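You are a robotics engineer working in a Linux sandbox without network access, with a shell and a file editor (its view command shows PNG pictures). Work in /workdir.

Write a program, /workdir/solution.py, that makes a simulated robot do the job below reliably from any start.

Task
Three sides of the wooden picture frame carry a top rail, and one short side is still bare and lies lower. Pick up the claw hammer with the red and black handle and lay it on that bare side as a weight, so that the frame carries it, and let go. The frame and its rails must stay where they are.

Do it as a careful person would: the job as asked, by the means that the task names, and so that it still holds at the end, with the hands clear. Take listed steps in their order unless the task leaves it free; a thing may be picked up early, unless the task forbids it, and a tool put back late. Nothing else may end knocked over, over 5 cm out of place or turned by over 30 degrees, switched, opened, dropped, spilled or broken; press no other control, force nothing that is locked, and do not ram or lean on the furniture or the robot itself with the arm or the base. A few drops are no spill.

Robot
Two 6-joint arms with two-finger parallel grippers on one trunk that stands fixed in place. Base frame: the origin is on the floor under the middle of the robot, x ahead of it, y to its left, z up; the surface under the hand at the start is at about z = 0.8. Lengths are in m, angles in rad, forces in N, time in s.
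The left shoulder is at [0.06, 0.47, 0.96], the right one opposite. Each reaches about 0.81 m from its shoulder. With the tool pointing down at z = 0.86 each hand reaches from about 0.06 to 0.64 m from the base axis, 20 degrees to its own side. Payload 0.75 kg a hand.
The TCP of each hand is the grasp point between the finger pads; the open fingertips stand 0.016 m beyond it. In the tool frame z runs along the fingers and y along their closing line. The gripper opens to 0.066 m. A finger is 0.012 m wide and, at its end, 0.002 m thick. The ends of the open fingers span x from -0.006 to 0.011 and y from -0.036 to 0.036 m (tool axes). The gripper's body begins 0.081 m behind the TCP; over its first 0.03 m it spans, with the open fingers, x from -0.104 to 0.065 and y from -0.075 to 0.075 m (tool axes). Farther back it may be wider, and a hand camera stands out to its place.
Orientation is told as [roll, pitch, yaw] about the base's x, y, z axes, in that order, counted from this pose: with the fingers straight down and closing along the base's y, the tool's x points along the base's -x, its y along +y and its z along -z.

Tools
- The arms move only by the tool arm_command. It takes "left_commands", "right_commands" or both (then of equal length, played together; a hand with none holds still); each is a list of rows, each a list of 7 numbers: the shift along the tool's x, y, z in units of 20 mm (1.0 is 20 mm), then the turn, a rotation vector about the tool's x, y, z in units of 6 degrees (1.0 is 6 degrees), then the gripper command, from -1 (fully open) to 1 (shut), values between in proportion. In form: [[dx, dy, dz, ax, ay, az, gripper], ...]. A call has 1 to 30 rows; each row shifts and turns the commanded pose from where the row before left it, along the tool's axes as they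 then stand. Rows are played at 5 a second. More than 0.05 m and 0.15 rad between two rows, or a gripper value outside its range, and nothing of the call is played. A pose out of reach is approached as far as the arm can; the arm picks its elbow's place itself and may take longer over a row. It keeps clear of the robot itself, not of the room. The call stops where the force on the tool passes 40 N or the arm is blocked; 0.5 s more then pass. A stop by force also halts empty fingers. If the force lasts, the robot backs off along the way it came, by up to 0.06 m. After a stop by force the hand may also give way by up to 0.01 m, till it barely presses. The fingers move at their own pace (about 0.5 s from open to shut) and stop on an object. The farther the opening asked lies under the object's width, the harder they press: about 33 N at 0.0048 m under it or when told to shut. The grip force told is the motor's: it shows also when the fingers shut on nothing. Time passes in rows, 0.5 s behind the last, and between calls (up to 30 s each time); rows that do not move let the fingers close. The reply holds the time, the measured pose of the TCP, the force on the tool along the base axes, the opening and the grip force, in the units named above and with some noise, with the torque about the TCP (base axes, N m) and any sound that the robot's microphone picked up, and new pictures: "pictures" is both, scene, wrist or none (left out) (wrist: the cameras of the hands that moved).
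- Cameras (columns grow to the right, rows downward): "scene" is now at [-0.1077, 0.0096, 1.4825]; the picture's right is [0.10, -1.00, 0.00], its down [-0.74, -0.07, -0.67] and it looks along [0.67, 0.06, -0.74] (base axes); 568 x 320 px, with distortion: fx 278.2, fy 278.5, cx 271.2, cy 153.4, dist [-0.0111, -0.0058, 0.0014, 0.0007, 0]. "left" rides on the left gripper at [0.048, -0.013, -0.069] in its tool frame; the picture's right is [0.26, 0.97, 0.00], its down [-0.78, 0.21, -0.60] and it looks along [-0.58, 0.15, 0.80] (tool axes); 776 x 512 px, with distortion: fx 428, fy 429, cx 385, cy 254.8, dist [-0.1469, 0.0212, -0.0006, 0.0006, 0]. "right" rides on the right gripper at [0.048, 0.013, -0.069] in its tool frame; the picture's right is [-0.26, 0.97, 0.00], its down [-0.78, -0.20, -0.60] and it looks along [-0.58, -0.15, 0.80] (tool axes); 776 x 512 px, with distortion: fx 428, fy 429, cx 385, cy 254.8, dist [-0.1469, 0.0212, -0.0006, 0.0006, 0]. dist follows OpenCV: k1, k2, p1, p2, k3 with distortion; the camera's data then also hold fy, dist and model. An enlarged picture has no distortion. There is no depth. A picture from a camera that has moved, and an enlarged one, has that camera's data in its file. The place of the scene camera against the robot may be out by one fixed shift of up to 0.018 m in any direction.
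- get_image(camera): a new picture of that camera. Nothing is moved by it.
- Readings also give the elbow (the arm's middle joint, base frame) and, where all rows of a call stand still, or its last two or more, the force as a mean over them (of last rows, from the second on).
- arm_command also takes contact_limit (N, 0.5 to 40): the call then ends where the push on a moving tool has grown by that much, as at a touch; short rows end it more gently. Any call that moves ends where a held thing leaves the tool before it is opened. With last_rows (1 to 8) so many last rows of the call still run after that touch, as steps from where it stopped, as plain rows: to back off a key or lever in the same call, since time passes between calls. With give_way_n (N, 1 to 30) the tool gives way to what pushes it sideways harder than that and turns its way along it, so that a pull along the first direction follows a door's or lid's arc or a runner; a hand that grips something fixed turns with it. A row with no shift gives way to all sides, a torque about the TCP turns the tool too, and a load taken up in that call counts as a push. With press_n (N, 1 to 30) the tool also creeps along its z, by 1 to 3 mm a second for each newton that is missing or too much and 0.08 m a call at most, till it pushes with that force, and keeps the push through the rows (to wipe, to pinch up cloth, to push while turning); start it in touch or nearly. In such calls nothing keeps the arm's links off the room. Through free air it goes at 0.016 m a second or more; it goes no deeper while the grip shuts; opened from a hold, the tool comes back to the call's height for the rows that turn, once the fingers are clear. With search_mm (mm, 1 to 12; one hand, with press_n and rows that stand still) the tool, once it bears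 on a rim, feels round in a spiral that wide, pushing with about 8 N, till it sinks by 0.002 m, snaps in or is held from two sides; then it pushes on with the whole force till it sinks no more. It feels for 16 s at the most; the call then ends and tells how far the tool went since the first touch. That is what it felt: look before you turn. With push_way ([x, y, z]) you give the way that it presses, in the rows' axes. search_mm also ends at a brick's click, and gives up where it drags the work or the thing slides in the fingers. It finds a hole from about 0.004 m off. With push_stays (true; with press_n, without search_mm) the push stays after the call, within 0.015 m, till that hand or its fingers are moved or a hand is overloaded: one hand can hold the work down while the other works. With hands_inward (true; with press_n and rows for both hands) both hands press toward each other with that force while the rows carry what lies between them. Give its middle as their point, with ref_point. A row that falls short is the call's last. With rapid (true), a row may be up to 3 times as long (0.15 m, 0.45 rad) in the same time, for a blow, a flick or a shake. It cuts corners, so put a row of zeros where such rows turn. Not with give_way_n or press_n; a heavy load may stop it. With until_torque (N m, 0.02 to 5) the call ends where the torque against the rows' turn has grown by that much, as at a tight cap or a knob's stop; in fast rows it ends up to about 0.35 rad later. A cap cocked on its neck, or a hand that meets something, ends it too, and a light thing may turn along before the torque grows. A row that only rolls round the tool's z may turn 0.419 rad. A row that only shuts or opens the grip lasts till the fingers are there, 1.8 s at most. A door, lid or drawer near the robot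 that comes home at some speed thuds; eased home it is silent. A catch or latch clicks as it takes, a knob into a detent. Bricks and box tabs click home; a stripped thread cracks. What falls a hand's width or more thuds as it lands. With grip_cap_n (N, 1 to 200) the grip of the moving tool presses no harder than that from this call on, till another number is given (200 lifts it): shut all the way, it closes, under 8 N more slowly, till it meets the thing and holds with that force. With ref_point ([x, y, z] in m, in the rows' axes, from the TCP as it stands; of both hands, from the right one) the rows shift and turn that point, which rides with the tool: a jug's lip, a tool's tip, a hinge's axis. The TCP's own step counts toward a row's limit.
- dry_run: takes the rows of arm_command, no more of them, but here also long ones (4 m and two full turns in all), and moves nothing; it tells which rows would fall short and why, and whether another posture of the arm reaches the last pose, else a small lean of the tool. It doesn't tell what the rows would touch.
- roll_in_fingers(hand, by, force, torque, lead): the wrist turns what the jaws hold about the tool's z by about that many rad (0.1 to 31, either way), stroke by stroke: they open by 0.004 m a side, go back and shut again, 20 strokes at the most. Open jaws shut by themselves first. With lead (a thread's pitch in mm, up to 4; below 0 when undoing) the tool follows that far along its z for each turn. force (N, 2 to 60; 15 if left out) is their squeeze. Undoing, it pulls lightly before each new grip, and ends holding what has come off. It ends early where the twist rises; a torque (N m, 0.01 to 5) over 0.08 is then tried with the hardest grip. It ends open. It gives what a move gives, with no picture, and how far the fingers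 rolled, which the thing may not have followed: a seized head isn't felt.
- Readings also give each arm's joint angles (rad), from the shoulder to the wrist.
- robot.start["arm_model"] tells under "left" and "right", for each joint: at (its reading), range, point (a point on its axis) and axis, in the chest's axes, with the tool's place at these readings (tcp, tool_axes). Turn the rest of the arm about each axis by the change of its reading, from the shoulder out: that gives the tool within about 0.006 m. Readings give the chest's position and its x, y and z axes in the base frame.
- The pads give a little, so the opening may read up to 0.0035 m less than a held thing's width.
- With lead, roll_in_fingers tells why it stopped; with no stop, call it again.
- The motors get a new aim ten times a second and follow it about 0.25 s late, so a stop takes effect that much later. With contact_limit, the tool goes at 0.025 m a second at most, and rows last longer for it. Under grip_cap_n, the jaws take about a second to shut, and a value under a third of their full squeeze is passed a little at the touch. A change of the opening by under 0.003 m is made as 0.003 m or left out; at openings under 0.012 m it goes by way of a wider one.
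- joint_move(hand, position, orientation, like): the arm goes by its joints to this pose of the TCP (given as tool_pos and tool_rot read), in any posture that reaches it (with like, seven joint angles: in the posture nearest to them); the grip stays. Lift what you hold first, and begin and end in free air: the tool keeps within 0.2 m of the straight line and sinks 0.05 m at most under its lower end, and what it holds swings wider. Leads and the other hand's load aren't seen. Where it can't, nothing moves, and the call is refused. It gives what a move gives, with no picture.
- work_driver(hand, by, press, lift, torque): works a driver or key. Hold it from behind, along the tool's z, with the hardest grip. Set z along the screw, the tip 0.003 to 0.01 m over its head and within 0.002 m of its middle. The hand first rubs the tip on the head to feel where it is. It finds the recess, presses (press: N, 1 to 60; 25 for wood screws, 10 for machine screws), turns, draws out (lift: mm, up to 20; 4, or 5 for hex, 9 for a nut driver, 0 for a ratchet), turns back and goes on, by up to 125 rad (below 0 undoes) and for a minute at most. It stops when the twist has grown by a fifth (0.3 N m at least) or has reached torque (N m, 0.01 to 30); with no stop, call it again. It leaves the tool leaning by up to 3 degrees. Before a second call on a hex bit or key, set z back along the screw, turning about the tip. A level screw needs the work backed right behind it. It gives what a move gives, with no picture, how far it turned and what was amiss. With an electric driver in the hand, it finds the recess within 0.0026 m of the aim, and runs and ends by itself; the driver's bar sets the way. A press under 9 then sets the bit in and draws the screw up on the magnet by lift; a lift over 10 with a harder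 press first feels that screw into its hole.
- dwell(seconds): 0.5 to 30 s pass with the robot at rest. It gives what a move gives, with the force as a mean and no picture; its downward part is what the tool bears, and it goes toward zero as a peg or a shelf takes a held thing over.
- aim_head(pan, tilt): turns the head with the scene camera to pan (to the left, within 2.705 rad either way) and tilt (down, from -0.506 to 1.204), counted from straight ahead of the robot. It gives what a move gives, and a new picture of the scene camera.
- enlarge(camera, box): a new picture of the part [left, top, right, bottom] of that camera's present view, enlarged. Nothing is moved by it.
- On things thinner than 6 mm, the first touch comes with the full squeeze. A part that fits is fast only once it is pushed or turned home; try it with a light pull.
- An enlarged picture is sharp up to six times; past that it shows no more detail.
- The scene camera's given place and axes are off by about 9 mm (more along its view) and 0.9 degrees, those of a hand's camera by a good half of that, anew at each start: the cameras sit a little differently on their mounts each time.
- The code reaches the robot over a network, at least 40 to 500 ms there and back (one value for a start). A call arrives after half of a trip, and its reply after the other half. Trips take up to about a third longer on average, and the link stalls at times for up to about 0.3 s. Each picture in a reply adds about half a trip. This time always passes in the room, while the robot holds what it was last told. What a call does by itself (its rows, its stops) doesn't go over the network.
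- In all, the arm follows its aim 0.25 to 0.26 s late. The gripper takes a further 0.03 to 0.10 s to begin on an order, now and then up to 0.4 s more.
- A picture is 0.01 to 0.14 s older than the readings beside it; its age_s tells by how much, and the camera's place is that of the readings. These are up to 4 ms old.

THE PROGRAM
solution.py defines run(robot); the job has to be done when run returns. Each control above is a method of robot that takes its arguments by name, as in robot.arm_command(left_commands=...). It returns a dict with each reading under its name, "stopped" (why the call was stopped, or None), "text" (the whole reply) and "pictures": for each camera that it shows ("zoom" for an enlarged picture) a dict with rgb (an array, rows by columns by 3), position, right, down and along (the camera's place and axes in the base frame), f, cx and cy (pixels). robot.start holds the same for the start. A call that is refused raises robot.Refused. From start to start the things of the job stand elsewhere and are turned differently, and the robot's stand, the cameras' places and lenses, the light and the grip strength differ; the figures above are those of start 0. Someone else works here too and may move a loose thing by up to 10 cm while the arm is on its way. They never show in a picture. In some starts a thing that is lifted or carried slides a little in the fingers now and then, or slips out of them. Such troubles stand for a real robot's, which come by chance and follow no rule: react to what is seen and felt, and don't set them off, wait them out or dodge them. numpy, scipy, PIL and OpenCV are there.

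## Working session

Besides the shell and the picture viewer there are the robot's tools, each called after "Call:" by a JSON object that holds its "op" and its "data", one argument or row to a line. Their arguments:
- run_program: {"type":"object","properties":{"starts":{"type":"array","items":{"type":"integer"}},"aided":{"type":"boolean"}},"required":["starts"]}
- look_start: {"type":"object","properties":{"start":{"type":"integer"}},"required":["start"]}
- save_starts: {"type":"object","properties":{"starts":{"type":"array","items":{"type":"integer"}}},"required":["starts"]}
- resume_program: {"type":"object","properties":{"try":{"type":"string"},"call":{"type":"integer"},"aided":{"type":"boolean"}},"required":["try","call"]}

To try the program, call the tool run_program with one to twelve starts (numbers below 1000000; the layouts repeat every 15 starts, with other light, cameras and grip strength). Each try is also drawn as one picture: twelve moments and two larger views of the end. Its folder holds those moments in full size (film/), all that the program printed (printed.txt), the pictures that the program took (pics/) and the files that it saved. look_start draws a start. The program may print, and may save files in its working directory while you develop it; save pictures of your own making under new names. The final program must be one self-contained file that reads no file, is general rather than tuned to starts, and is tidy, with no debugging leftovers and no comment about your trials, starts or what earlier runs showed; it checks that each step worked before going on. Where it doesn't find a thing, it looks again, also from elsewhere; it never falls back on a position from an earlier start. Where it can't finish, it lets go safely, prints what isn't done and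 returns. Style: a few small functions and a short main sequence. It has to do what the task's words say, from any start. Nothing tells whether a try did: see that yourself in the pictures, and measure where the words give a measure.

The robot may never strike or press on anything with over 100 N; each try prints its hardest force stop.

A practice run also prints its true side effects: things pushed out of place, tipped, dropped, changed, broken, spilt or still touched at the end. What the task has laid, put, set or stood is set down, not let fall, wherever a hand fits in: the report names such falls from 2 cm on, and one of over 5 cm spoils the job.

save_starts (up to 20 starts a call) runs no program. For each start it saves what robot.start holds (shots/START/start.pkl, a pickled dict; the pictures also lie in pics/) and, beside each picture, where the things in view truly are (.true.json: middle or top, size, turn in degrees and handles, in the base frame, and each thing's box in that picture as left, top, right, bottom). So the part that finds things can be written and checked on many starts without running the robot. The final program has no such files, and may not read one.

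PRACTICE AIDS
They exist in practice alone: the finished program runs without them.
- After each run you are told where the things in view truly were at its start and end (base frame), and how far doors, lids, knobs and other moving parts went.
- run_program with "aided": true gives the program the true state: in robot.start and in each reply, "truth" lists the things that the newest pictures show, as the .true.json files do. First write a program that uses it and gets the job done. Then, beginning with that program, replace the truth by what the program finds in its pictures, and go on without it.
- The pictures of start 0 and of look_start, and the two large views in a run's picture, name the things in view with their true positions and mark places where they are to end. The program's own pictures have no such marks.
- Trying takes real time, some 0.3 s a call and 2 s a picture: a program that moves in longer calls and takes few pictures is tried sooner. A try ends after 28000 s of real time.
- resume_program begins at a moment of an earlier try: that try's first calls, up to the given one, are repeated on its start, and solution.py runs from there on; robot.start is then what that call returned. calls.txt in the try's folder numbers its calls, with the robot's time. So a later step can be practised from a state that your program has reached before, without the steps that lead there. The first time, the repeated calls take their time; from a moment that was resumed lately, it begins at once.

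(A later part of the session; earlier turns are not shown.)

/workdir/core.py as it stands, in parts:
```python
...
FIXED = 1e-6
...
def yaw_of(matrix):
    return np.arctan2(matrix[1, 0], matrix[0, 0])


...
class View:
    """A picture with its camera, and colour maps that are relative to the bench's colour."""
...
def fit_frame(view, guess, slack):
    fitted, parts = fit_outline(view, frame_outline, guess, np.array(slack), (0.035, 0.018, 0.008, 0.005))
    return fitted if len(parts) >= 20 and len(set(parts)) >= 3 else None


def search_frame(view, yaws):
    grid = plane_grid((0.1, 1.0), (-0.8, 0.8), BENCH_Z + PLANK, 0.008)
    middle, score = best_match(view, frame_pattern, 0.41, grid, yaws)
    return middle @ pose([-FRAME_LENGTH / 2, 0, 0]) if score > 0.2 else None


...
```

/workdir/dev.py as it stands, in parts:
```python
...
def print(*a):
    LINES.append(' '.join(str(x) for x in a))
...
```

```bash
cd /workdir && ls && wc -l solution.py && cat make.sh && cat p4_job.py
```

```text
__pycache__
core.py
dev.py
exp1.py
exp2.py
exp3.py
exp4.py
exp5.py
exp6.py
exp7.py
final1
kin.py
lib0.py
make.sh
ms.sh
old1
old2
old3
p1_vision.py
p2_world.py
p3_arm.py
p4_job.py
pics
runs
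shots
show.py
solution.py
start0
t_bare.py
t_cal.py
t_cal2.py
t_cover.py
t_drift.py
t_end.py
t_feat.py
t_fing.py
t_fing2.py
t_fing3.py
t_fing4.py
t_moved.py
t_p2.py
t_plan.py
t_rail2.py
t_rails.py
t_rel.py
t_sight.py
t_vis.py
t_watch.py
t_wf.py
tmp
tr.sh
viz.py
826 solution.py
#!/bin/bash
cd /workdir
cat p1_vision.py p2_world.py p3_arm.py p4_job.py > core.py
if [ "$1" = dev ]; then cat core.py dev.py > solution.py; else cp core.py solution.py; fi
python3 -m py_compile solution.py && wc -l solution.py


# ---------------------------------------------------------------- planning

# grasp is the tool in hammer axes, place the hammer in frame axes; a move is within reach if its overload is below 0.
Move = namedtuple("Move", "cost overload action arm grasp place")


def grasp_pose(facing, lean, along=0.0):
    """The tool in hammer axes: pads astride the handle, leaning toward the head (facing 1) or the butt (-1)."""
    turn = Rotation.from_euler("yz", [np.pi - lean, 0 if facing > 0 else np.pi])
    return pose([along, 0, 0], turn.as_matrix()) @ pose(-PAD)


def short_of(arm, place, grasp):
    """Where to aim for a place: a little nearer to the shoulder, as a loaded arm swings out when it is lowered."""
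    return pose(arm.wrist(place @ grasp)[0] * [-0.015, -0.015, 0]) @ place


def carry_path(arm, hammer, place, grasp):
    """The hammer's poses on its way to above a place: level, turning about its middle, clear of the robot."""
    ends = hammer, short_of(arm, place, grasp)
    start, goal = (flat_pose([*end[:2, 3], CARRY_Z], yaw_of(end)) @ grasp for end in ends)
    hold = np.linalg.inv(grasp)
    path = [tool @ hold for tool in (start, *arm.path(start, goal, 0.045, apply(hold, MIDDLE)))]
    return [pose([max(0, BODY_FRONT - apply(step, EXTREMES)[:, 0].min()), 0, 0]) @ step for step in path]


def carries(arms, head, places):
    """The ways to lift the hammer at its balance point and take it to one of the places."""
    for arm, facing, lean, place in itertools.product(arms, (1, -1), LEANS, places):
        grasp = grasp_pose(facing, lean)
        path = [head.hammer, *carry_path(arm, head.hammer, head.frame @ place, grasp)]
        overload = arm.overload([step @ grasp for step in path]) + arm.handicap(facing, head.hammer)
        crowding = head.clutter(apply(head.hammer @ grasp, HAND_POINTS))
        yield Move(overload + 0.3 * crowding + 0.0003 * len(path) + 0.005 * abs(lean - 0.3),
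                   overload, carry, arm, grasp, place)


def hindrance(head, change):
    """How much is in the way if the hammer is slid and turned over the bench: other things, the frame, the robot."""
    swept = np.vstack([apply(nudged(head.hammer, part * change), FOOTPRINT) for part in (0.4, 0.8, 1.15)])
    too_near = max(0, BODY_FRONT + 0.015 - apply(nudged(head.hammer, change), EXTREMES)[:, 0].min())
    return head.clutter(swept) + np.mean(ground(head.frame, swept) > BENCH_Z) + too_near


def drags(arms, head, places):
    """The ways to slide the hammer by its handle to a spot from where it can be carried to one of the places."""
    grasps = [grasp_pose(facing, lean) for facing in (1, -1) for lean in LEANS]
    onward = [(arm, grasp, min(arm.strain(head.frame @ place @ grasp) for place in places) - HOLD_REACH)
              for arm in arms for grasp in grasps]
    headings = np.radians(range(0, 360, 20))
    for length, heading, turn in itertools.product((0.03, 0.07, 0.1, 0.13), headings, (0, -0.7, 0.7)):
        change = np.array([length * np.cos(heading), length * np.sin(heading), 0, 0, 0, turn])
        spot = nudged(head.hammer, change)
        overload = min(max(arm.strain(spot @ grasp) - LIFT_REACH, far) for arm, grasp, far in onward)
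        cost = 0.015 + 0.4 * overload + 3 * hindrance(head, change) + 0.02 * length + 0.005 * abs(turn)
        for arm, facing, along in itertools.product(arms, (1, -1), (0,) if turn else (0, -0.07, -0.14, -0.2)):
            grasp = grasp_pose(facing, LEANS[1], along)
            stretch = max(0.48, arm.strain(head.hammer @ grasp), arm.strain(spot @ grasp)) - 0.48
            effort = 0.3 * stretch + abs(along * change[1]) + arm.handicap(facing, head.hammer)
            yield Move(cost + effort, overload, drag, arm, grasp, np.linalg.inv(head.frame) @ spot)


def plan(arms, head):
    """The next move: onto the bare side if an arm reaches that far, else halfway, else to a handier spot."""
    goals = places_between_rails()
    halfway = [place for place in places_halfway() if gap(head.frame @ place, head.hammer) > 0.03]
    moves = []
    for places in (goals, halfway):
        moves.append(min(carries(arms, head, places), key=lambda move: (move.overload > 0, move.cost)))
        if moves[-1].overload <= 0:
            return moves[-1]
    return min(*moves, *drags(arms, head, goals + halfway), key=lambda move: move.cost)


# ---------------------------------------------------------------- handling

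class Load:
    """The hammer in a hand, which that hand's camera watches for sliding."""

    def __init__(self, arm, seen, resting):
        self.arm = arm
        self.first = self.sight = self.look(np.linalg.inv(arm.tool) @ seen, NEAR_SLACK)
        agreed = abs(seen[2, 0] - resting[2, 0]) < 0.07
        self.hold = np.linalg.inv(arm.tool) @ aligned(resting, arm.tool @ self.sight) if agreed else self.sight

    def look(self, guess, slack):
        hammer = fit_hammer(self.arm.view(), self.arm.tool @ guess, slack, (0.012, 0.006, 0.003, 0.002), 8, 0)
        return guess if hammer is None else np.linalg.inv(self.arm.tool) @ hammer

    def watch(self):
        sight = self.look(self.sight, HELD_SLACK)
        self.hold, self.sight = self.hold @ np.linalg.inv(self.sight) @ sight, sight

    def check_grip(self):
        """Give up before the handle slides off the fingertips or swings down."""
        before, depth = (sight[2, 3] - sight[0, 3] * sight[2, 0] / sight[0, 0] for sight in (self.first, self.sight))
        if depth > max(0.0125, before + 0.002) or abs(self.sight[2, 0] - self.first[2, 0]) > 0.14:
            raise Mishap("the hammer has slid in the fingers")

    def hammer(self):
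        return self.arm.tool @ self.hold

    def locate(self, head):
        """Let the scene camera, which also sees the frame, tell where the hammer is, unless the arm hides it."""
        seen = head.track(self.hammer())
        if seen is not None:
            self.hold = np.linalg.inv(self.arm.tool) @ seen

    def move(self, hammer, tolerance=np.inf):
        """Bring the hammer to a pose; a far-stretched arm isn't drawn in for it, as the load would sag."""
        goal = hammer @ np.linalg.inv(self.hold)
        wrist = self.arm.wrist(goal)[0]
        now, then = np.linalg.norm(self.arm.wrist(self.arm.tool)[0]), np.linalg.norm(wrist)
        if max(then, LIFT_REACH + 0.04) < now < then + 0.015:
            goal = pose(wrist * (now / then - 1)) @ goal
        self.arm.reach(goal, tolerance)

    def set_down(self, frame):
        """Lower the hammer until it rests. Friction feels like a touch at first, so only the last bit goes by feel."""
        arm = self.arm
        low = ground(frame, apply(self.hammer(), FOOTPRINT)).max() + AXIS_HEIGHT + 0.008
        for _ in range(3):
            if arm.holds() and self.hammer()[2, 3] > low + 0.003:
                arm.play(arm.steps(lifted(arm.tool, low - self.hammer()[2, 3]), 0.006))
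        for _ in range(2):
            if arm.holds():
                arm.feel_to(lifted(arm.tool, BENCH_Z - 0.02 - self.hammer()[2, 3]))
            if gap(self.hammer(), at_rest(self.hammer(), frame)) < 0.006:
                break


def anchor(arm, head):
    """Take out the scene camera's offset against the arms, by a look at the frame with a hand's camera."""
    arm.reach(head.frame @ pose([0, 0, 0.24], DOWN), 0.02, 0.03)
    view = arm.view()
    frame = search_frame(view, yaw_of(head.frame) + np.radians(np.arange(-10, 11, 2)))
    frame = None if frame is None else fit_frame(view, frame, [0.03] * 3 + [0.1] * 3)
    if frame is not None:
        eye = view.camera[:3, 3]
        head.correct(pose((eye - apply(head.frame @ np.linalg.inv(frame), eye)) * [1, 1, 0]))


def sight_hammer(arm, expected):
    """The hammer as the hand's camera sees it from above; it must be about where it is expected."""
    view = arm.view()
    hammer = search_hammer(view, expected[:3, 3], 0.05, yaw_of(expected) + np.radians(np.arange(-24, 25, 2)))
    if hammer is not None:
        hammer = fit_hammer(view, hammer, FAR_SLACK, (0.03, 0.02, 0.01, 0.005, 0.003))
    return check_unmoved(hammer, expected, 0.05)


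def resight_hammer(arm, expected):
    return check_unmoved(fit_hammer(arm.view(), expected, NEAR_SLACK, (0.02, 0.01, 0.005, 0.003)), expected, 0.025)


def check_unmoved(hammer, expected, limit):
    if hammer is None or gap(hammer, expected) > limit or abs(wrap(yaw_of(hammer) - yaw_of(expected))) > 8 * limit:
        raise Mishap("the hammer isn't where it was seen")
    return hammer


def reachable_grasp(head, grasp):
    """The grasp, less deep where the shaft lies right on the wood and the fingertips land early."""
    tips = apply(head.hammer @ grasp, FINGER_EDGES[1, 0] * [[1, 1, 1], [1, -1, 1]])
    return backed(grasp, np.clip(ground(head.frame, tips).max() + AXIS_HEIGHT - head.hammer[2, 3], 0, 0.004))


def take_hold(arm, head, grasp):
    """Come in along the fingers, looking on the way, and shut them once they are at the right spot of the handle."""
    facing = np.sign(grasp[0, 2])
    arm.attempts.append((facing, head.hammer))
    arm.reach(head.hammer @ pose([-0.085 * facing, 0, 0.125]) @ grasp_pose(facing, 0.05, grasp[0, 3]), 0.02, 0.03)
    hammer, grasp = sight_hammer(arm, head.hammer), reachable_grasp(head, grasp)
    for attempt in range(3):
        arm.reach(backed(hammer @ grasp, 0.065), 0.01)
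        if attempt == 0:
            hammer = resight_hammer(arm, hammer)
        for distance in (0.048, 0.036, 0.026):
            arm.move(backed(hammer @ grasp, distance), 0.006)
        arm.feel_to(backed(hammer @ grasp, -0.006))
        hammer = resight_hammer(arm, hammer)
        miss = (np.linalg.inv(hammer @ grasp) @ arm.tool)[:3, 3]
        if np.all(abs(miss) < (0.006, 0.012, 0.009)):
            break
    if np.any(abs(miss) > (0.01, 0.015, 0.0105)):
        raise Mishap("the fingers didn't come down astride the handle")
    arm.set_grip(SHUT)
    if not SHAFT_WIDTHS[0] < arm.width < SHAFT_WIDTHS[1]:
        raise Mishap("the fingers didn't close on the handle")
    return Load(arm, nudged(hammer, [0, (np.linalg.inv(hammer) @ arm.tool)[1, 3], 0, 0, 0, 0]), head.hammer)


def drag(load, head, place):
    load.arm.take_weight(0.03)
    load.arm.reach(aligned(head.hammer, head.frame @ place) @ np.linalg.inv(head.hammer) @ load.arm.tool, 0.015, 0.008)


def carry(load, head, place):
    arm = load.arm
    path = carry_path(arm, load.hammer(), head.frame @ place, np.linalg.inv(load.hold))
    arm.take_weight(0.06)
    for step in path:
        load.move(step, 0.01)
        if load.hammer()[2, 3] < CARRY_Z - 0.015:
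            raise Mishap(f"the {arm.side} arm can't keep the hammer up")
        load.watch()
        load.check_grip()
    head.follow_frame()
    aim = short_of(arm, head.frame @ place, np.linalg.inv(load.hold))
    for height in (0.036, 0.028, 0.022, 0.018):
        load.locate(head)
        load.move(lifted(aim, height))
        load.watch()


def let_go(arm):
    """Open the fingers, at first no wider than needed, and take the hand straight up."""
    if arm.holds():
        arm.set_grip(max(OPEN, 1 - 2 * (arm.width + 0.028) / FULL_OPENING))
    arm.play(arm.steps(lifted(arm.tool, max(0, BENCH_Z + 0.15 - arm.tool[2, 3])), 0.01))
    arm.set_grip(OPEN)


def shift_hammer(move, head):
    """Make a move, set the hammer down and let go, whatever happens. Tell whether it was held until it rested."""
    load = None
    try:
        load = take_hold(move.arm, head, move.grasp)
        move.action(load, head, move.place)
    finally:
        if load is not None:
            load.set_down(head.frame)
        held = move.arm.holds()
        let_go(move.arm)
    return held


def run(robot):
    arms, head = [Arm(robot, side) for side in ("left", "right")], Head(robot)
    anchored = laid = False
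    for moves_left in range(MOST_MOVES, -1, -1):
        try:
            for arm in arms:
                arm.park()
            head.survey()
            if (laid or not moves_left) and lies_well(head.hammer, head.frame, 0.005):
                print("Done: the hammer lies on the frame's bare side.")
                return
            if not anchored:
                arm = min(arms, key=lambda arm: np.linalg.norm(arm.shoulder - head.frame[:3, 3]))
                anchor(arm, head)
                arm.park()
                anchored = True
            if moves_left:
                laid = False
                laid = shift_hammer(plan(arms, head), head)
        except (Mishap, robot.Refused) as mishap:
            print(f"Looking again: {mishap}.")
    print("Not done: the hammer doesn't lie on the frame's bare side.")
```

```bash
cd /workdir && cat p3_arm.py && cat dev.py
```

```text
# ---------------------------------------------------------------- arms

class Arm:
    """One arm. Moves start from the measured pose, so each one also makes up for the soft joints' lag."""

    def __init__(self, robot, side):
        self.robot, self.side, self.grip, self.attempts = robot, side, OPEN, []
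        self.shoulder = np.add(robot.start["chest position"], robot.start["arm_model"][side]["point"][1])
        self.mount = None
        self.read(robot.start)
        self.find_mount(robot.start["pictures"][side])

    def read(self, reply):
        turn = Rotation.from_euler("xyz", reply[self.side + "_tool_rot"]).as_matrix()
        self.tool = pose(reply[self.side + "_tool_pos"], turn @ DOWN)
        self.width = reply[self.side + "_width"]

    def holds(self):
        return self.grip == SHUT and self.width > SHAFT_WIDTHS[0]

    def find_mount(self, picture):
        """Take out the hand camera's offset on its mount, by where it sees the open fingers."""
        reaches = (0.014, 0.007, 0.003, 0.0015)
        fingers, parts = fit_outline(View(picture), finger_outline, self.tool, MOUNT_SLACK, reaches)
        if len(parts) >= 15:
            self.mount = np.linalg.inv(fingers) @ self.tool

    def view(self):
        picture = self.robot.get_image(camera=self.side)["pictures"][self.side]
        if self.mount is None and self.grip == OPEN:
            self.find_mount(picture)
        return View(picture) if self.mount is None else View(picture, self.tool @ self.mount @ np.linalg.inv(self.tool))

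    def wrist(self, tool):
        """The wrist from the shoulder, the arm's azimuth, and the hand's twist against it."""
        wrist = apply(tool, [0, 0, -HAND]) - self.shoulder
        azimuth = np.arctan2(wrist[1], wrist[0])
        return wrist, azimuth, wrap(yaw_of(tool) + np.pi - azimuth)

    def strain(self, tool):
        """The arm's stretch in a pose, with a surcharge where its wrist is near a limit or straight."""
        wrist, azimuth, twist = self.wrist(tool)
        stretch = np.linalg.norm(wrist)
        slope = np.arcsin(wrist[2] / stretch) - np.arccos(min(1, stretch / FULL_STRETCH))
        forearm = [np.cos(slope) * np.cos(azimuth), np.cos(slope) * np.sin(azimuth), np.sin(slope)]
        bend = np.arccos(np.clip(tool[:3, 2] @ forearm, -1, 1))
        return max(stretch, 0.44) + max(0, abs(twist) - 2.7) + max(0, 0.4 - bend) + max(0, 0.18 - stretch)

    def overload(self, tools):
        """How far a loaded path goes past the arm's reach, which is shorter where it lifts or draws in."""
        strains = [self.strain(tool) for tool in tools]
        hoisting = [strains[0], *(a - 0.015 for a, b in zip(strains[1:], strains[2:]) if b < a - 0.003)]
        return max(max(hoisting) - LIFT_REACH, max(strains) - HOLD_REACH)

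    def handicap(self, facing, hammer):
        """A surcharge on a way of grasping that has left the hammer where it was."""
        return 0.01 * sum(facing == way and gap(hammer, spot) < 0.02 for way, spot in self.attempts)

    def path(self, start, goal, stride, pivot=np.zeros(3)):
        """Poses up to the goal: a point of the tool goes straight, and the hand turns the way the wrist can."""
        turn = sum(self.wrist(goal)[1:]) - sum(self.wrist(start)[1:])
        rest = rotation_vector(np.linalg.inv(flat_pose([0, 0, 0], turn) @ start) @ goal)
        a, b = apply(start, pivot), apply(goal, pivot)
        count = 1 + int(max(np.linalg.norm(b - a), 0.25 * (abs(turn) + np.linalg.norm(rest))) / stride)
        return [flat_pose(a + t * (b - a), t * turn) @ nudged(pose([0, 0, 0], start[:3, :3]), [0, 0, 0, *t * rest])
                @ pose(-pivot) for t in np.arange(1, count + 1) / count]

    def play(self, steps, **options):
        """Play relative steps, and tell why they were stopped, if they were."""
        rows = [np.r_[step[:3, 3] / 0.02, rotation_vector(step) / np.radians(6), self.grip].tolist() for step in steps]
        for first in range(0, len(rows), 30):
            reply = self.robot.arm_command(**{self.side + "_commands": rows[first:first + 30]}, **options)
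            self.read(reply)
            if reply["stopped"]:
                return reply["stopped"]
        return None

    def steps(self, goal, stride):
        poses = [self.tool, *self.path(self.tool, goal, stride)]
        return [np.linalg.inv(a) @ b for a, b in zip(poses, poses[1:])]

    def move(self, goal, stride=0.012):
        stopped = self.play(self.steps(goal, stride) + [np.eye(4)])
        if self.grip == SHUT and not self.holds():
            raise Mishap("the hammer slipped out of the fingers")
        if stopped:
            raise Mishap(f"the {self.side} arm was {stopped}")

    def reach(self, goal, tolerance, stride=0.012):
        for _ in range(6):
            self.move(goal, stride)
            if gap(self.tool, goal) < tolerance:
                break

    def take_weight(self, angle):
        """Raise the shoulder alone: it lags most, and a straight lift would first drag the load inward."""
        axis = np.cross(self.wrist(self.tool)[0], UP)
        turn = Rotation.from_rotvec(angle * axis / np.linalg.norm(axis)).as_matrix()
        self.move(pose(self.shoulder, turn) @ pose(-self.shoulder) @ self.tool, 0.008)

    def feel_to(self, goal):
        """Creep toward the goal until the hand or its load bears on something."""
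        self.play(self.steps(goal, 0.003), contact_limit=TOUCH_FORCE)

    def set_grip(self, value):
        """Work the fingers over a few rows, so that they neither knock nor flick what lies between them."""
        self.grip = value
        self.play([np.eye(4)] * 4)

    def park(self):
        goal = pose(self.shoulder * [1, 1.17, 1] + [0.22, 0, 0.16], DOWN)
        if gap(self.tool, goal) > 0.05:
            self.move(goal, 0.03)


# ================================================================ development only
import pickle, time
np.set_printoptions(precision=1, suppress=True, linewidth=220)
LOG = []
import builtins
LINES = []
def print(*a):
    LINES.append(' '.join(str(x) for x in a))
TRUTH = {}

def _true_hammer():
    t = TRUTH.get('claw hammer')
    if not t: return None
    return flat_pose(t['centre'], np.radians(t['yaw'])) @ pose([0.090, -0.0035, 0])

def _true_frame():
    t = TRUTH.get('frame front side')
    return t and flat_pose(t['top'], np.radians(t['yaw'] + 90)) @ pose([-0.040, 0, 0])

def _fmt(T):
    if T is None: return 'None'
    return '(%.0f %.0f %.0f y%.1f p%.1f)' % (*(T[:3, 3] * 1000), np.degrees(yaw_of(T)), np.degrees(np.arcsin(T[2, 0])))

def _th():
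    t = TRUTH.get('claw hammer')
    return 'TRUE %s tilt %s z%s' % (_fmt(_true_hammer()), t['tilt'], t['foot_top_z']) if t else ''

class Spy:
    def __init__(self, robot):
        self._r = robot; self.start = robot.start; self.Refused = robot.Refused; self.n = 0; self.last = robot.start
        self.note(robot.start)
    def note(self, reply):
        for t in reply.get('truth') or []: TRUTH[t['name']] = t
    def __getattr__(self, name):
        def call(**k):
            r = getattr(self._r, name)(**k); self.n += 1; self.note(r)
            if r.get('pictures'):
                for c, p in r['pictures'].items():
                    LOG.append(dict(n=self.n, cam=c, pic=p, truth=dict(TRUTH), tool={s: (self.last[s + '_tool_pos'], self.last[s + '_tool_rot']) for s in ('left', 'right')}))
            if 'left_tool_pos' in r: self.last = r
            if name == 'arm_command':
                s = 'left' if 'left_commands' in k else 'right'
                print('   #%d t%.0f %s %dr %s p' % (self.n, r['time'], s[0], len(k[s + '_commands']), 'CL' if 'contact_limit' in k else ''), np.array(r[s + '_tool_pos']) * 1000, 'F', np.array(r[s + '_contact_force']), 'w%.1f g%.0f' % (r[s + '_width'] * 1000, r[s + '_grip_force']), _th(), ('STOP ' + r['stopped']) if r['stopped'] else '',
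                      [l for l in r['text'].split('\n') if 'sound' in l.lower() or 'heard' in l.lower()] or '')
            return r
        return call

def _wrap(owner, name, show):
    f = getattr(owner, name) if owner else globals()[name]
    def g(*a, **k):
        out = f(*a, **k); print(name, show(out, *a)); return out
    if owner: setattr(owner, name, g)
    else: globals()[name] = g

def _fo(out, view, outline, guess, slack, reaches):
    parts = [str(p) for p in out[1]]
    if LOG: LOG[-1].setdefault('fits', []).append((outline.__name__, view.camera, guess, out[0]))
    return '%s %s -> %s %s' % (outline.__name__[:5], _fmt(guess), _fmt(out[0]), {p: parts.count(p) for p in dict.fromkeys(parts)})
_wrap(None, 'fit_outline', _fo)
_wrap(None, 'best_match', lambda out, *a: '%s %.2f' % (_fmt(out[0]), out[1]))
_wrap(None, 'anchor', lambda out, arm, head: 'frame %s true %s' % (_fmt(head.frame), _fmt(_true_frame())))
_wrap(Head, 'survey', lambda out, h: 'frame %s true %s hammer %s %s' % (_fmt(h.frame), _fmt(_true_frame()), _fmt(h.hammer), _th()))
_wrap(None, 'plan', lambda m, arms, head: '%s %s facing %d lean %.2f along %.2f to %s strain %.3f %.3f over %.3f' % (m.action.__name__, m.arm.side, np.sign(m.grasp[0, 2]), np.arccos(-m.grasp[2, 2]), m.grasp[0, 3], _fmt(head.frame @ m.place), m.arm.strain(head.hammer @ m.grasp), m.arm.strain(head.frame @ m.place @ m.grasp), m.overload))
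_wrap(Head, 'follow_frame', lambda out, h: _fmt(h.frame))
_wrap(Load, 'watch', lambda out, l: 'hammer %s sight %s %s' % (_fmt(l.hammer()), np.r_[l.sight[:3, 3] * 1000, np.degrees(np.arcsin(l.sight[2, 0]))], _th()))
_wrap(Load, 'locate', lambda out, l, *a: 'hammer %s %s' % (_fmt(l.hammer()), _th()))
_G = {}
_wrap(None, 'reachable_grasp', lambda out, head, g: (_G.update(g=out), '%.1f' % (gap(out, g) * 1000))[1])
_wrap(None, 'resight_hammer', lambda out, arm, e: 'MISS %s' % ((np.linalg.inv(out @ _G['g']) @ arm.tool)[:3, 3] * 1000))
_move = Arm.move
def _m(self, goal, stride=0.012):
    _move(self, goal, stride)
    print('      err', (self.tool - goal)[:3, 3] * 1000, np.degrees(Rotation.from_matrix(self.tool[:3, :3] @ goal[:3, :3].T).as_rotvec()), 'D %.3f' % np.linalg.norm(self.wrist(self.tool)[0]))
Arm.move = _m
_run = run
def run(robot):
    try:
        _run(Spy(robot))
    finally:
        builtins.print('\n'.join(l for l in LINES if l.startswith(('Looking','Done','Not done','plan'))))
        pickle.dump(LOG, open('log.pkl', 'wb'))
        H, F = _true_hammer(), _true_frame()
        if H is not None and F is not None:
            local = np.linalg.inv(F) @ H
            a, b, _ = apply(local, EXTREMES).T; side = FRAME_WIDTH / 2 - abs(b)
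            print('FINAL', _fmt(local), 'clear', np.maximum(side - RAIL_WIDTH, (side - a) / np.sqrt(2)) * 1000, _th())
            builtins.print(LINES[-1])
        open('trace.txt', 'w').write('\n'.join(LINES) + '\n')
```

```bash
cd /workdir && ./make.sh dev && cat tr.sh t_rails.py && cat p2_world.py
```

```text
916 solution.py
#!/bin/bash
# compact trace: tr.sh RUN [from-regex] [n]
f=$(ls -d runs/$1*)/trace.txt
awk -v p="${2:-.}" '$0 ~ p {f=1} f' $f | grep -v -E "^best_match|^fit_outline" | sed -E 's/ +/ /g; s/\[ /[/g; s/stopped in row ([0-9]+).*(passed its limit|changed by|held thing|blocked)[^[]*/r\1 \2/; s/ p0.0\) tilt/) t/; s/TRUE //; s/ g[0-9]+//' | awk '/^ err/{printf " |%s", $0; next} {printf "\n%s", $0}' | cut -c1-200 | head -${3:-80}
import pickle,sys,glob,numpy as np
for d in sorted(glob.glob(sys.argv[1])):
    L=pickle.load(open(d+'/log.pkl','rb'))
    seen={}
    for e in L:
        for k,t in e['truth'].items():
            if 'rail' in k or 'frame' in k:
                c=t.get('centre',t.get('top')); key=(k, 'R' if (k.startswith('long') and c[1]<0.2) else '')
                seen.setdefault(key,[]).append((e['n'],*c,t['yaw']))
    print(d, L[-1]['n'])
    for k,v in seen.items():
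        v=np.array(v); print('  ',k,'last n',int(v[-1,0]),'moved mm',np.round((v[-1,1:4]-v[0,1:4])*1000,1),'yaw',v[-1,4]-v[0,4], 'ptp',np.round(np.ptp(v[:,1:4],axis=0)*1000,1))


# ---------------------------------------------------------------- where things lie

def ground(frame, points):
    """The height of bench, frame or rail under points."""
    across, along, _ = apply(np.linalg.inv(frame), points).T
    depth = np.minimum(FRAME_WIDTH / 2 - abs(along), np.minimum(across, FRAME_LENGTH - across))
    return BENCH_Z + PLANK * band(depth, 0, SIDE_WIDTH) + PLANK * (band(depth, 0, RAIL_WIDTH) & (depth < across))


def at_rest(hammer, frame):
    """The hammer's pose with the height and slope at which it rests on what lies under it."""
    level = flat_pose(hammer[:3, 3], yaw_of(hammer))
    xs = np.linspace(BUTT + 0.005, CROWN - 0.005, 64)
    zs = ground(frame, apply(level, np.outer(xs, [1, 0, 0])))
    zs += np.where(band(xs, COLLAR, NECK), SHAFT[1, 2], AXIS_HEIGHT)
    back, front = (pair.ravel() for pair in np.meshgrid(np.flatnonzero(xs < 0), np.flatnonzero(xs > 0)))
    slopes = (zs[front] - zs[back]) / (xs[front] - xs[back])
    heights = zs[back] - slopes * xs[back]
    level[2, 3] = heights.max()
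    return nudged(level, [0, 0, 0, 0, -slopes[heights.argmax()], 0])


def lies_well(hammer, frame, margin):
    """Whether the hammer is on the bare side, with at least this margin to the rails."""
    local = np.linalg.inv(frame) @ hammer
    across, along, _ = apply(local, EXTREMES).T
    side = FRAME_WIDTH / 2 - abs(along)
    clear = np.maximum(side - RAIL_WIDTH, (side - across) / np.sqrt(2)).min()
    head, middle = apply(local, [[NECK, 0, 0], MIDDLE])[:, 0]
    return clear > margin and 0.025 < head < SIDE_WIDTH - 0.025 and 0.012 + margin < middle < RAIL_WIDTH


def places_between_rails():
    """The two ways to lie on the bare side, in frame axes: aslant, as the mitres leave most room at its outer edge."""
    return [flat_pose([0.065, side * (FRAME_WIDTH / 2 - RAIL_WIDTH - 0.017), AXIS_HEIGHT], side * np.radians(78))
            @ pose([-CROWN, 0, 0]) for side in (1, -1)]


def places_halfway():
    """Where one arm can leave the hammer for the other: on the bare side, with handle or head on the end of a rail."""
    ways = ((0.045, 0.136, SHAFT[1, 2], -85), (0.068, 0.123, AXIS_HEIGHT, 87))
    return [flat_pose([across, side * along, PLANK + height], side * np.radians(yaw))
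            for side in (1, -1) for across, along, height, yaw in ways]


# ---------------------------------------------------------------- finding things

class Mishap(Exception):
    """A step didn't work; the job goes on from a fresh look."""


def fit_hammer(view, guess, slack, reaches, sides=6, ends=1):
    """The hammer's pose, if at least so many pieces of the handle's sides and ends lie on edges; else None."""
    fitted, parts = fit_outline(view, hammer_outline, guess, np.array(slack), reaches)
    on_sides = parts.count("shaft") + parts.count("grip")
    return fitted if on_sides >= sides and len(parts) - on_sides >= ends else None


def search_hammer(view, around, radius, yaws):
    """The best match for the hammer within a square about a point, or None."""
    x, y, z = around
    grid = plane_grid((x - radius - 0.3, x + radius + 0.3), (y - radius - 0.3, y + radius + 0.3), z, 0.005)
    hammer, score = best_match(view, hammer_pattern, 0.27, grid, yaws)
    return hammer if score > 0.6 else None


def fit_frame(view, guess, slack):
    fitted, parts = fit_outline(view, frame_outline, guess, np.array(slack), (0.035, 0.018, 0.008, 0.005))
    return fitted if len(parts) >= 20 and len(set(parts)) >= 3 else None


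def search_frame(view, yaws):
    grid = plane_grid((0.1, 1.0), (-0.8, 0.8), BENCH_Z + PLANK, 0.008)
    middle, score = best_match(view, frame_pattern, 0.41, grid, yaws)
    return middle @ pose([-FRAME_LENGTH / 2, 0, 0]) if score > 0.2 else None


def streakiness(view, frame):
    """How much the brightness changes across a short side: a rail's edge shows as a dark line."""
    light = view.at("light", apply(frame, plane_grid((0.015, 0.09), (-0.1, 0.1), 0, 0.002)))
    return np.ptp(np.median(light, axis=1))


class Head:
    """The scene camera, and where it last saw the frame and the hammer."""

    def __init__(self, robot):
        self.robot, self.correction = robot, np.eye(4)
        self.view = self.frame = self.hammer = None

    def zoom(self, points):
        pixels = self.view.project(points)
        size = self.view.size
        box = np.clip([pixels.min(0) - 20, pixels.max(0) + 20], [[0, 0], [40, 40]], [size - 40, size])
        reply = self.robot.enlarge(camera="scene", box=[int(edge) for edge in box.ravel()])
        return View(reply["pictures"]["zoom"], self.correction)

    def correct(self, change):
        self.correction, self.view.camera = change @ self.correction, change @ self.view.camera
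        self.frame, self.hammer = change @ self.frame, None if self.hammer is None else change @ self.hammer

    def find_frame(self):
        """Find the frame. The first sight tells its bare side, and levels the camera by it."""
        first = self.frame is None
        yaws = np.radians(np.arange(-90, 90, 3)) if first else yaw_of(self.frame) + np.radians(np.arange(-30, 31, 3))
        frame = search_frame(self.view, yaws)
        if frame is None:
            return False
        close = self.zoom(apply(frame, FRAME_CORNERS))
        frame = fit_frame(close, frame, [0.02] * 5 + [0.05] if first else [0.02, 0.02, FIXED, FIXED, FIXED, 0.05])
        if frame is None:
            return False
        self.frame = frame
        if first:
            ends = frame, frame @ flat_pose([FRAME_LENGTH, 0, 0], np.pi)
            self.frame = min(ends, key=lambda end: streakiness(close, end))
            eye = close.camera[:3, 3]
            self.correct(pose(eye, Rotation.align_vectors([UP], [frame[:3, 2]])[0].as_matrix()) @ pose(-eye))
            self.correct(pose(UP * (BENCH_Z + PLANK - self.frame[2, 3])))
        return True

    def find_hammer(self):
        hammer = search_hammer(self.view, [0.4, 0, BENCH_Z + AXIS_HEIGHT], 0.45, np.radians(np.arange(0, 360, 4)))
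        close = None if hammer is None else self.zoom(apply(hammer, EXTREMES))
        for reaches in ((0.02, 0.01), (0.01, 0.005), (0.005, 0.004)):
            if hammer is None:
                return False
            hammer = fit_hammer(close, at_rest(hammer, self.frame), FLAT_SLACK, reaches, 14)
        self.hammer = hammer
        return hammer is not None

    def survey(self):
        for pan, tilt in HEAD_POSES:
            self.view = View(self.robot.aim_head(pan=pan, tilt=tilt)["pictures"]["scene"], self.correction)
            if self.find_frame() and self.find_hammer():
                return
        raise Mishap("the frame or the hammer isn't in sight")

    def follow_frame(self):
        """Look whether the frame is still where it was; what the arm hides is taken to be."""
        self.view = View(self.robot.get_image(camera="scene")["pictures"]["scene"], self.correction)
        before = self.frame
        if self.find_frame() and gap(self.frame, before) < 0.008:
            self.frame = before

    def track(self, guess):
        """The hammer in a hand, at the height and slope of the guess; None where the arm hides it."""
        close = self.zoom(apply(guess, EXTREMES))
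        return fit_hammer(close, guess, FLAT_SLACK, (0.025, 0.012, 0.006, 0.004), 12)

    def clutter(self, points):
        """The share of points that have some other thing than the hammer on the bench under them."""
        below = points * [1, 1, 0] + UP * BENCH_Z
        x, y, _ = apply(np.linalg.inv(self.hammer), below).T
        own = band(x, BUTT - 0.02, CROWN + 0.02) & (abs(y) < np.where(x > 0, HEAD_SPAN + 0.02, 0.04))
        taken = np.maximum(self.view.at("dark", below), self.view.at("red", below)) > 0.7
        return np.mean(taken & ~own & (below[:, 0] > BODY_FRONT))
```

Call:
{"op": "run_program", "data": {
  "starts": [3181],
  "aided": true
}}

```text
start 3181: the program ran to its end; ended at 217 s after 170 calls; force stops 0; side effects: none; picture: runs/022_start3181/film.png
truly, at the start (base frame, m): claw hammer middle [0.3, -0.217, 0.813], turned -89.0 degrees; frame front side top [0.271, 0.266, 0.813], turned -92.0 degrees; long mitred rail middle [0.513, 0.065, 0.819], turned -2.0 degrees; picture frame middle [0.526, 0.255, 0.806], turned -90.0 degrees; sheet sander switch middle [0.531, -0.513, 0.969], slid to 0.0 (shut 0.0, open 0.01); pliers middle [0.284, -0.52, 0.808], turned -52.0 degrees; front paper clamp middle [0.581, -0.41, 0.819], turned to -0.0 degrees (shut 0.0, open 70.0)
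truly, at the end (base frame, m): claw hammer middle [0.27, 0.286, 0.826], turned -81.0 degrees; frame front side top [0.272, 0.266, 0.813], turned -92.0 degrees; sheet sander switch middle [0.531, -0.513, 0.969], slid to 0.0 (shut 0.0, open 0.01); pliers middle [0.284, -0.52, 0.808], turned -52.0 degrees; knotty offcut middle [0.27, 0.605, 0.806], turned -89.0 degrees; belt sander plug middle [0.343, 0.707, 0.812], turned 162.0 degrees; rear paper clamp middle [0.469, -0.553, 0.819], turned to -0.0 degrees (shut 0.0, open 70.0); sheet sander middle [0.525, -0.52, 0.883], turned 52.0 degrees; long mitred rail middle [0.538, 0.443, 0.819], turned 177.0 degrees; belt sander cord middle [0.461, 0.781, 0.809]; front paper clamp middle [0.581, -0.41, 0.819], turned to -0.0 degrees (shut 0.0, open 70.0)
truly, parts that move: sheet sander switch slides from 0 (shut) to 10 (open) mm: 0 at the start, 0 to 0 on the way, 0 at the end; front paper clamp turns from 0 (shut) to 70 (open) degrees: -0 at the start, -0 to -0 on the way, -0 at the end; rear paper clamp turns from 0 (shut) to 70 (open) degrees: -0 at the start, -0 to -0 on the way, -0 at the end
plan carry right facing 1 lean 0.49 along -0.00 to (268 121 834 y82.9 p0.0) strain 0.440 0.535 over -0.026
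Looking again: the hammer slipped out of the fingers.
plan carry right facing 1 lean 0.49 along -0.00 to (268 120 834 y82.9 p-0.0) strain 0.440 0.534 over -0.016
Looking again: the hammer has slid in the fingers.
plan carry right facing 1 lean 0.49 along -0.00 to (268 121 834 y82.9 p0.0) strain 0.440 0.535 over -0.006
Looking again: the hammer slipped out of the fingers.
plan carry right facing -1 lean 0.49 along 0.00 to (291 133 839 y-89.1 p0.0) strain 0.440 0.560 over -0.002
plan carry left facing 1 lean 0.30 along -0.00 to (275 191 826 y-80.1 p0.0) strain 0.440 0.440 over -0.030
Done: the hammer lies on the frame's bare side.
FINAL (51 -69 13 y-79.0 p0.0) clear [45.2 17.  55.9 19.  14.3 31.1 52.9] TRUE (281 197 826 y-81.0 p0.0) tilt 1 z[0.811, 0.841]
```

```bash
cd /workdir && ls runs/021_start3181 runs/021_start3181/film runs/021_start3181/pics && cat runs/021_start3181/printed.txt && cut -c1-150 runs/021_start3181/calls.txt
```

```text
runs/021_start3181:
calls.txt
film
film.png
pics
printed.txt
solution.py

runs/021_start3181/film:
00_0s.png
01_9s.png
02_29s.png
03_40s.png
04_50s.png
05_64s.png
06_75s.png
07_87s.png
08_102s.png
09_116s.png
10_130s.png
11_136s.png

runs/021_start3181/pics:
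000_left.json
000_left.png
000_right.json
000_right.png
000_scene.json
000_scene.png
004_scene.json
004_scene.png
005_zoom.json
005_zoom.png
006_zoom.json
006_zoom.png
008_left.json
008_left.png
012_right.json
012_right.png
015_right.json
015_right.png
021_right.json
021_right.png
023_right.json
023_right.png
027_right.json
027_right.png
029_right.json
029_right.png
031_right.json
031_right.png
034_right.json
034_right.png
036_right.json
036_right.png
038_right.json
038_right.png
041_right.json
041_right.png
043_right.json
043_right.png
045_right.json
045_right.png
048_right.json
048_right.png
050_right.json
050_right.png
052_right.json
052_right.png
055_right.json
055_right.png
057_right.json
057_right.png
059_right.json
059_right.png
062_right.json
062_right.png
064_right.json
064_right.png
066_right.json
066_right.png
067_scene.json
067_scene.png
068_zoom.json
068_zoom.png
069_zoom.json
069_zoom.png
071_right.json
071_right.png
072_zoom.json
072_zoom.png
074_right.json
074_right.png
075_zoom.json
075_zoom.png
077_right.json
077_right.png
078_zoom.json
078_zoom.png
081_right.json
081_right.png
091_scene.json
091_scene.png
092_zoom.json
092_zoom.png
093_zoom.json
093_zoom.png
095_left.json
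095_left.png
098_left.json
098_left.png
104_left.json
104_left.png
106_left.json
106_left.png
109_left.json
109_left.png
112_left.json
112_left.png
114_left.json
114_left.png
116_left.json
116_left.png
118_left.json
118_left.png
121_left.json
121_left.png
122_scene.json
122_scene.png
123_zoom.json
123_zoom.png
124_zoom.json
124_zoom.png
126_left.json
126_left.png
127_zoom.json
127_zoom.png
129_left.json
129_left.png
130_zoom.json
130_zoom.png
132_left.json
132_left.png
133_zoom.json
133_zoom.png
135_left.json
135_left.png
144_scene.json
144_scene.png
145_zoom.json
145_zoom.png
146_zoom.json
146_zoom.png
Done: the hammer lies on the frame's bare side.
1 4.1 s arm_command
2 7.5 s arm_command
3 8.6 s aim_head
4 8.9 s enlarge
5 9.6 s enlarge
6 12.4 s arm_command
7 12.5 s get_image
8 15.4 s arm_command
9 19.1 s arm_command
10 19.1 s get_image
11 22.1 s arm_command
12 22.1 s get_image
13 23.8 s arm_command
14 25.2 s arm_command
15 26.3 s arm_command
16 29.0 s arm_command
17 29.1 s get_image
18 31.4 s arm_command
19 31.4 s get_image
20 32.9 s arm_command
21 34.5 s arm_command
22 34.5 s get_image
23 36.2 s arm_command
24 36.3 s get_image
25 38.1 s arm_command
26 38.2 s get_image
27 39.9 s arm_command
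28 39.9 s get_image
29 41.6 s arm_command
30 41.6 s get_image
31 43.3 s arm_command
32 43.4 s get_image
33 45.0 s arm_command
34 45.1 s get_image
35 46.8 s arm_command
36 46.8 s get_image
37 48.5 s arm_command
38 48.5 s get_image
39 50.2 s arm_command
40 50.3 s get_image
41 52.1 s arm_command
42 52.2 s get_image
43 53.9 s arm_command
44 53.9 s get_image
45 55.6 s arm_command
46 55.6 s get_image
47 57.3 s arm_command
48 57.4 s get_image
49 59.1 s arm_command
50 59.1 s get_image
51 60.8 s arm_command
52 60.9 s get_image
53 62.5 s arm_command
54 62.6 s get_image
55 64.2 s arm_command
56 64.3 s get_image
57 64.5 s get_image
58 64.6 s enlarge
59 64.8 s enlarge
60 65.8 s arm_command
61 65.9 s get_image
62 66.0 s enlarge
63 67.2 s arm_command
64 67.3 s get_image
65 67.5 s enlarge
66 68.5 s arm_command
67 68.6 s get_image
68 68.7 s enlarge
69 69.8 s arm_command
70 69.8 s get_image
71 70.7 s arm_command
72 73.5 s arm_command
73 75.5 s arm_command
74 78.4 s arm_command
75 80.6 s arm_command
76 86.1 s arm_command
77 87.2 s aim_head
78 87.4 s enlarge
79 88.2 s enlarge
80 92.1 s arm_command
81 92.2 s get_image
82 94.7 s arm_command
83 94.8 s get_image
84 96.7 s arm_command
85 97.9 s arm_command
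86 99.1 s arm_command
87 101.8 s arm_command
88 101.9 s get_image
89 103.7 s arm_command
90 103.8 s get_image
91 105.5 s arm_command
92 106.8 s arm_command
93 106.9 s get_image
94 108.6 s arm_command
95 108.7 s get_image
96 110.3 s arm_command
97 110.4 s get_image
98 112.1 s arm_command
99 112.1 s get_image
100 113.8 s arm_command
101 113.9 s get_image
102 115.5 s arm_command
103 115.6 s get_image
104 115.8 s get_image
105 115.9 s enlarge
106 116.0 s enlarge
107 117.1 s arm_command
108 117.2 s get_image
109 117.3 s enlarge
110 118.5 s arm_command
111 118.6 s get_image
112 118.8 s enlarge
113 119.8 s arm_command
114 119.9 s get_image
115 120.0 s enlarge
116 121.1 s arm_command
117 121.2 s get_image
118 122.2 s arm_command
119 123.7 s arm_command
120 125.2 s arm_command
121 128.2 s arm_command
122 129.8 s arm_command
123 134.2 s arm_command
124 135.2 s aim_head
125 135.4 s enlarge
126 136.2 s enlarge
```

View /workdir/runs/021_start3181/film.png

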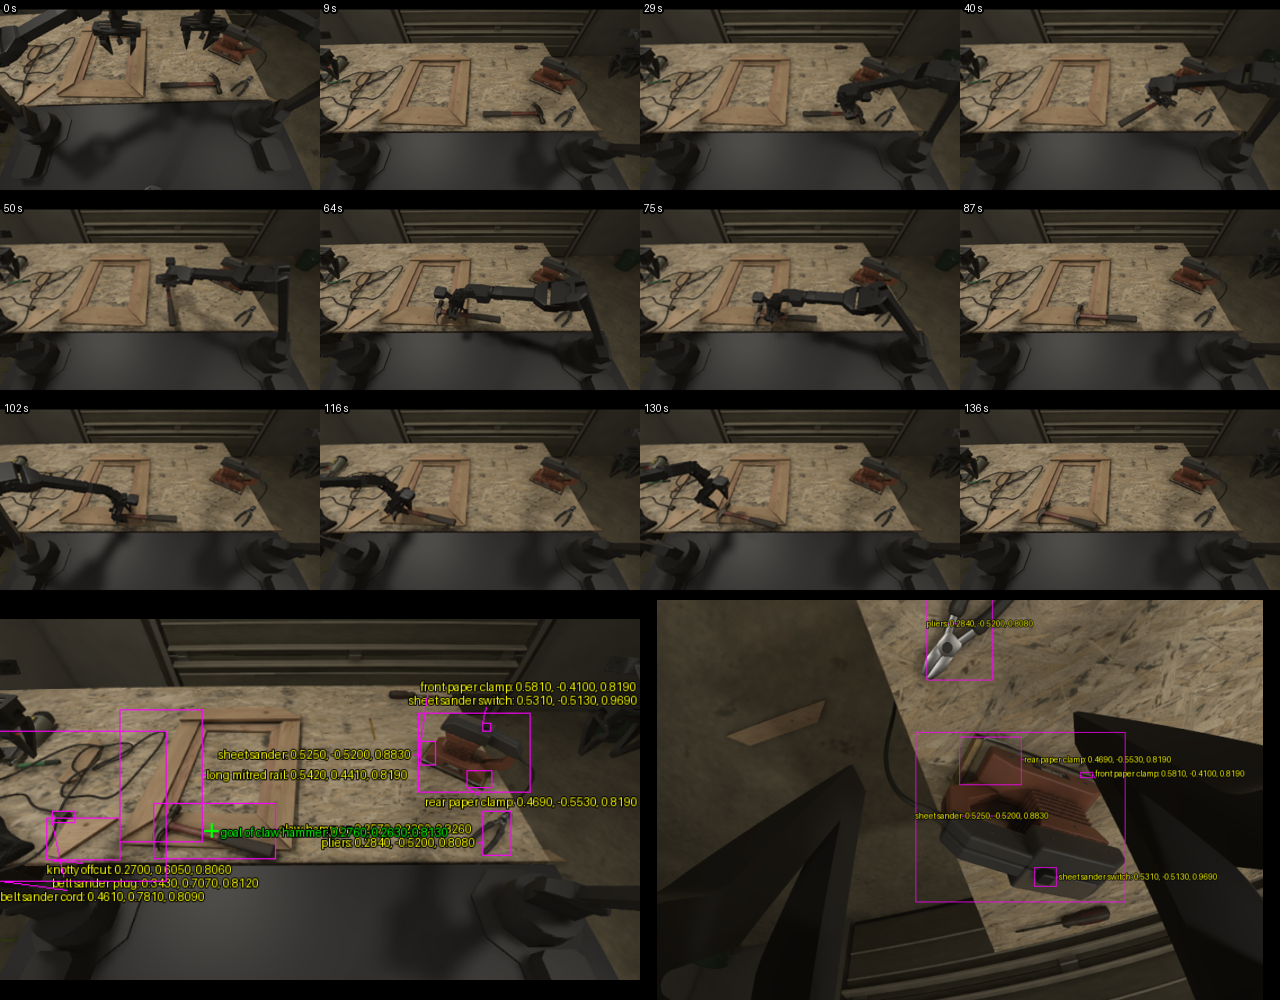

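```bash
cd /workdir && cat > t_shift.py <<'E'
import sys, json, glob, numpy as np
from PIL import Image
from core import *
def load(p):
    j=json.load(open(p.replace('.png','.json'))); j['rgb']=np.array(Image.open(p).convert('RGB')); return j
d=sys.argv[1]
frame=None
for p in sorted(glob.glob(d+'/pics/*_scene.png'))[1:]:
    n=int(p.split('/')[-1][:3])
    v=View(load(p)); z=View(load(d+'/pics/%03d_zoom.png'%(n+1)))
    if frame is None:
        frame=search_frame(v,np.radians(np.arange(-90,90,3)))
        frame=fit_frame(z,frame,[0.02]*5+[0.05])
    f=fit_frame(z,frame,[0.02,0.02,FIXED,FIXED,FIXED,0.05])
    print(n, None if f is None else (np.round((f[:3,3]-frame[:3,3])*1000,1), round(np.degrees(yaw_of(f)-yaw_of(frame)),2)))
E
cat runs/021_start3181/pics/005_zoom.json; python3 t_shift.py runs/021_start3181
```

```text
{"position": [-0.1124, 0.0001, 1.4758], "right": [0.0013, -1.0, 0.0], "down": [-0.7844, -0.001, -0.6202], "along": [0.6202, 0.0008, -0.7844], "f": 467.4, "cx": 447.4, "cy": 175.2, "age_s": 0.042}4 (array([-0., -0.,  0.]), np.float64(0.0))
67 (array([-0.2,  0. ,  0. ]), np.float64(-0.01))
91 (array([-0.1, -0.2,  0. ]), np.float64(0.01))
122 (array([-0.2, -0.3,  0. ]), np.float64(0.03))
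144 (array([ 4.3, -2.6, -0. ]), np.float64(0.13))
```

```bash
cd /workdir && cat > solution.py <<'E'
import numpy as np
def run(robot):
    s = robot.start
    print(s.get('text','')[:900])
    r = robot.get_image(camera="scene")
    for t in r.get('truth') or []:
        if 'frame' in t['name'] or 'hammer' in t['name'] or 'rail' in t['name']: print({k:v for k,v in t.items() if k!='box'})
    r = robot.get_image(camera="left")
    for t in r.get('truth') or []:
        if 'frame' in t['name'] or 'hammer' in t['name'] or 'rail' in t['name']: print({k:v for k,v in t.items() if k!='box'})
E
```

```text
(no output)
```

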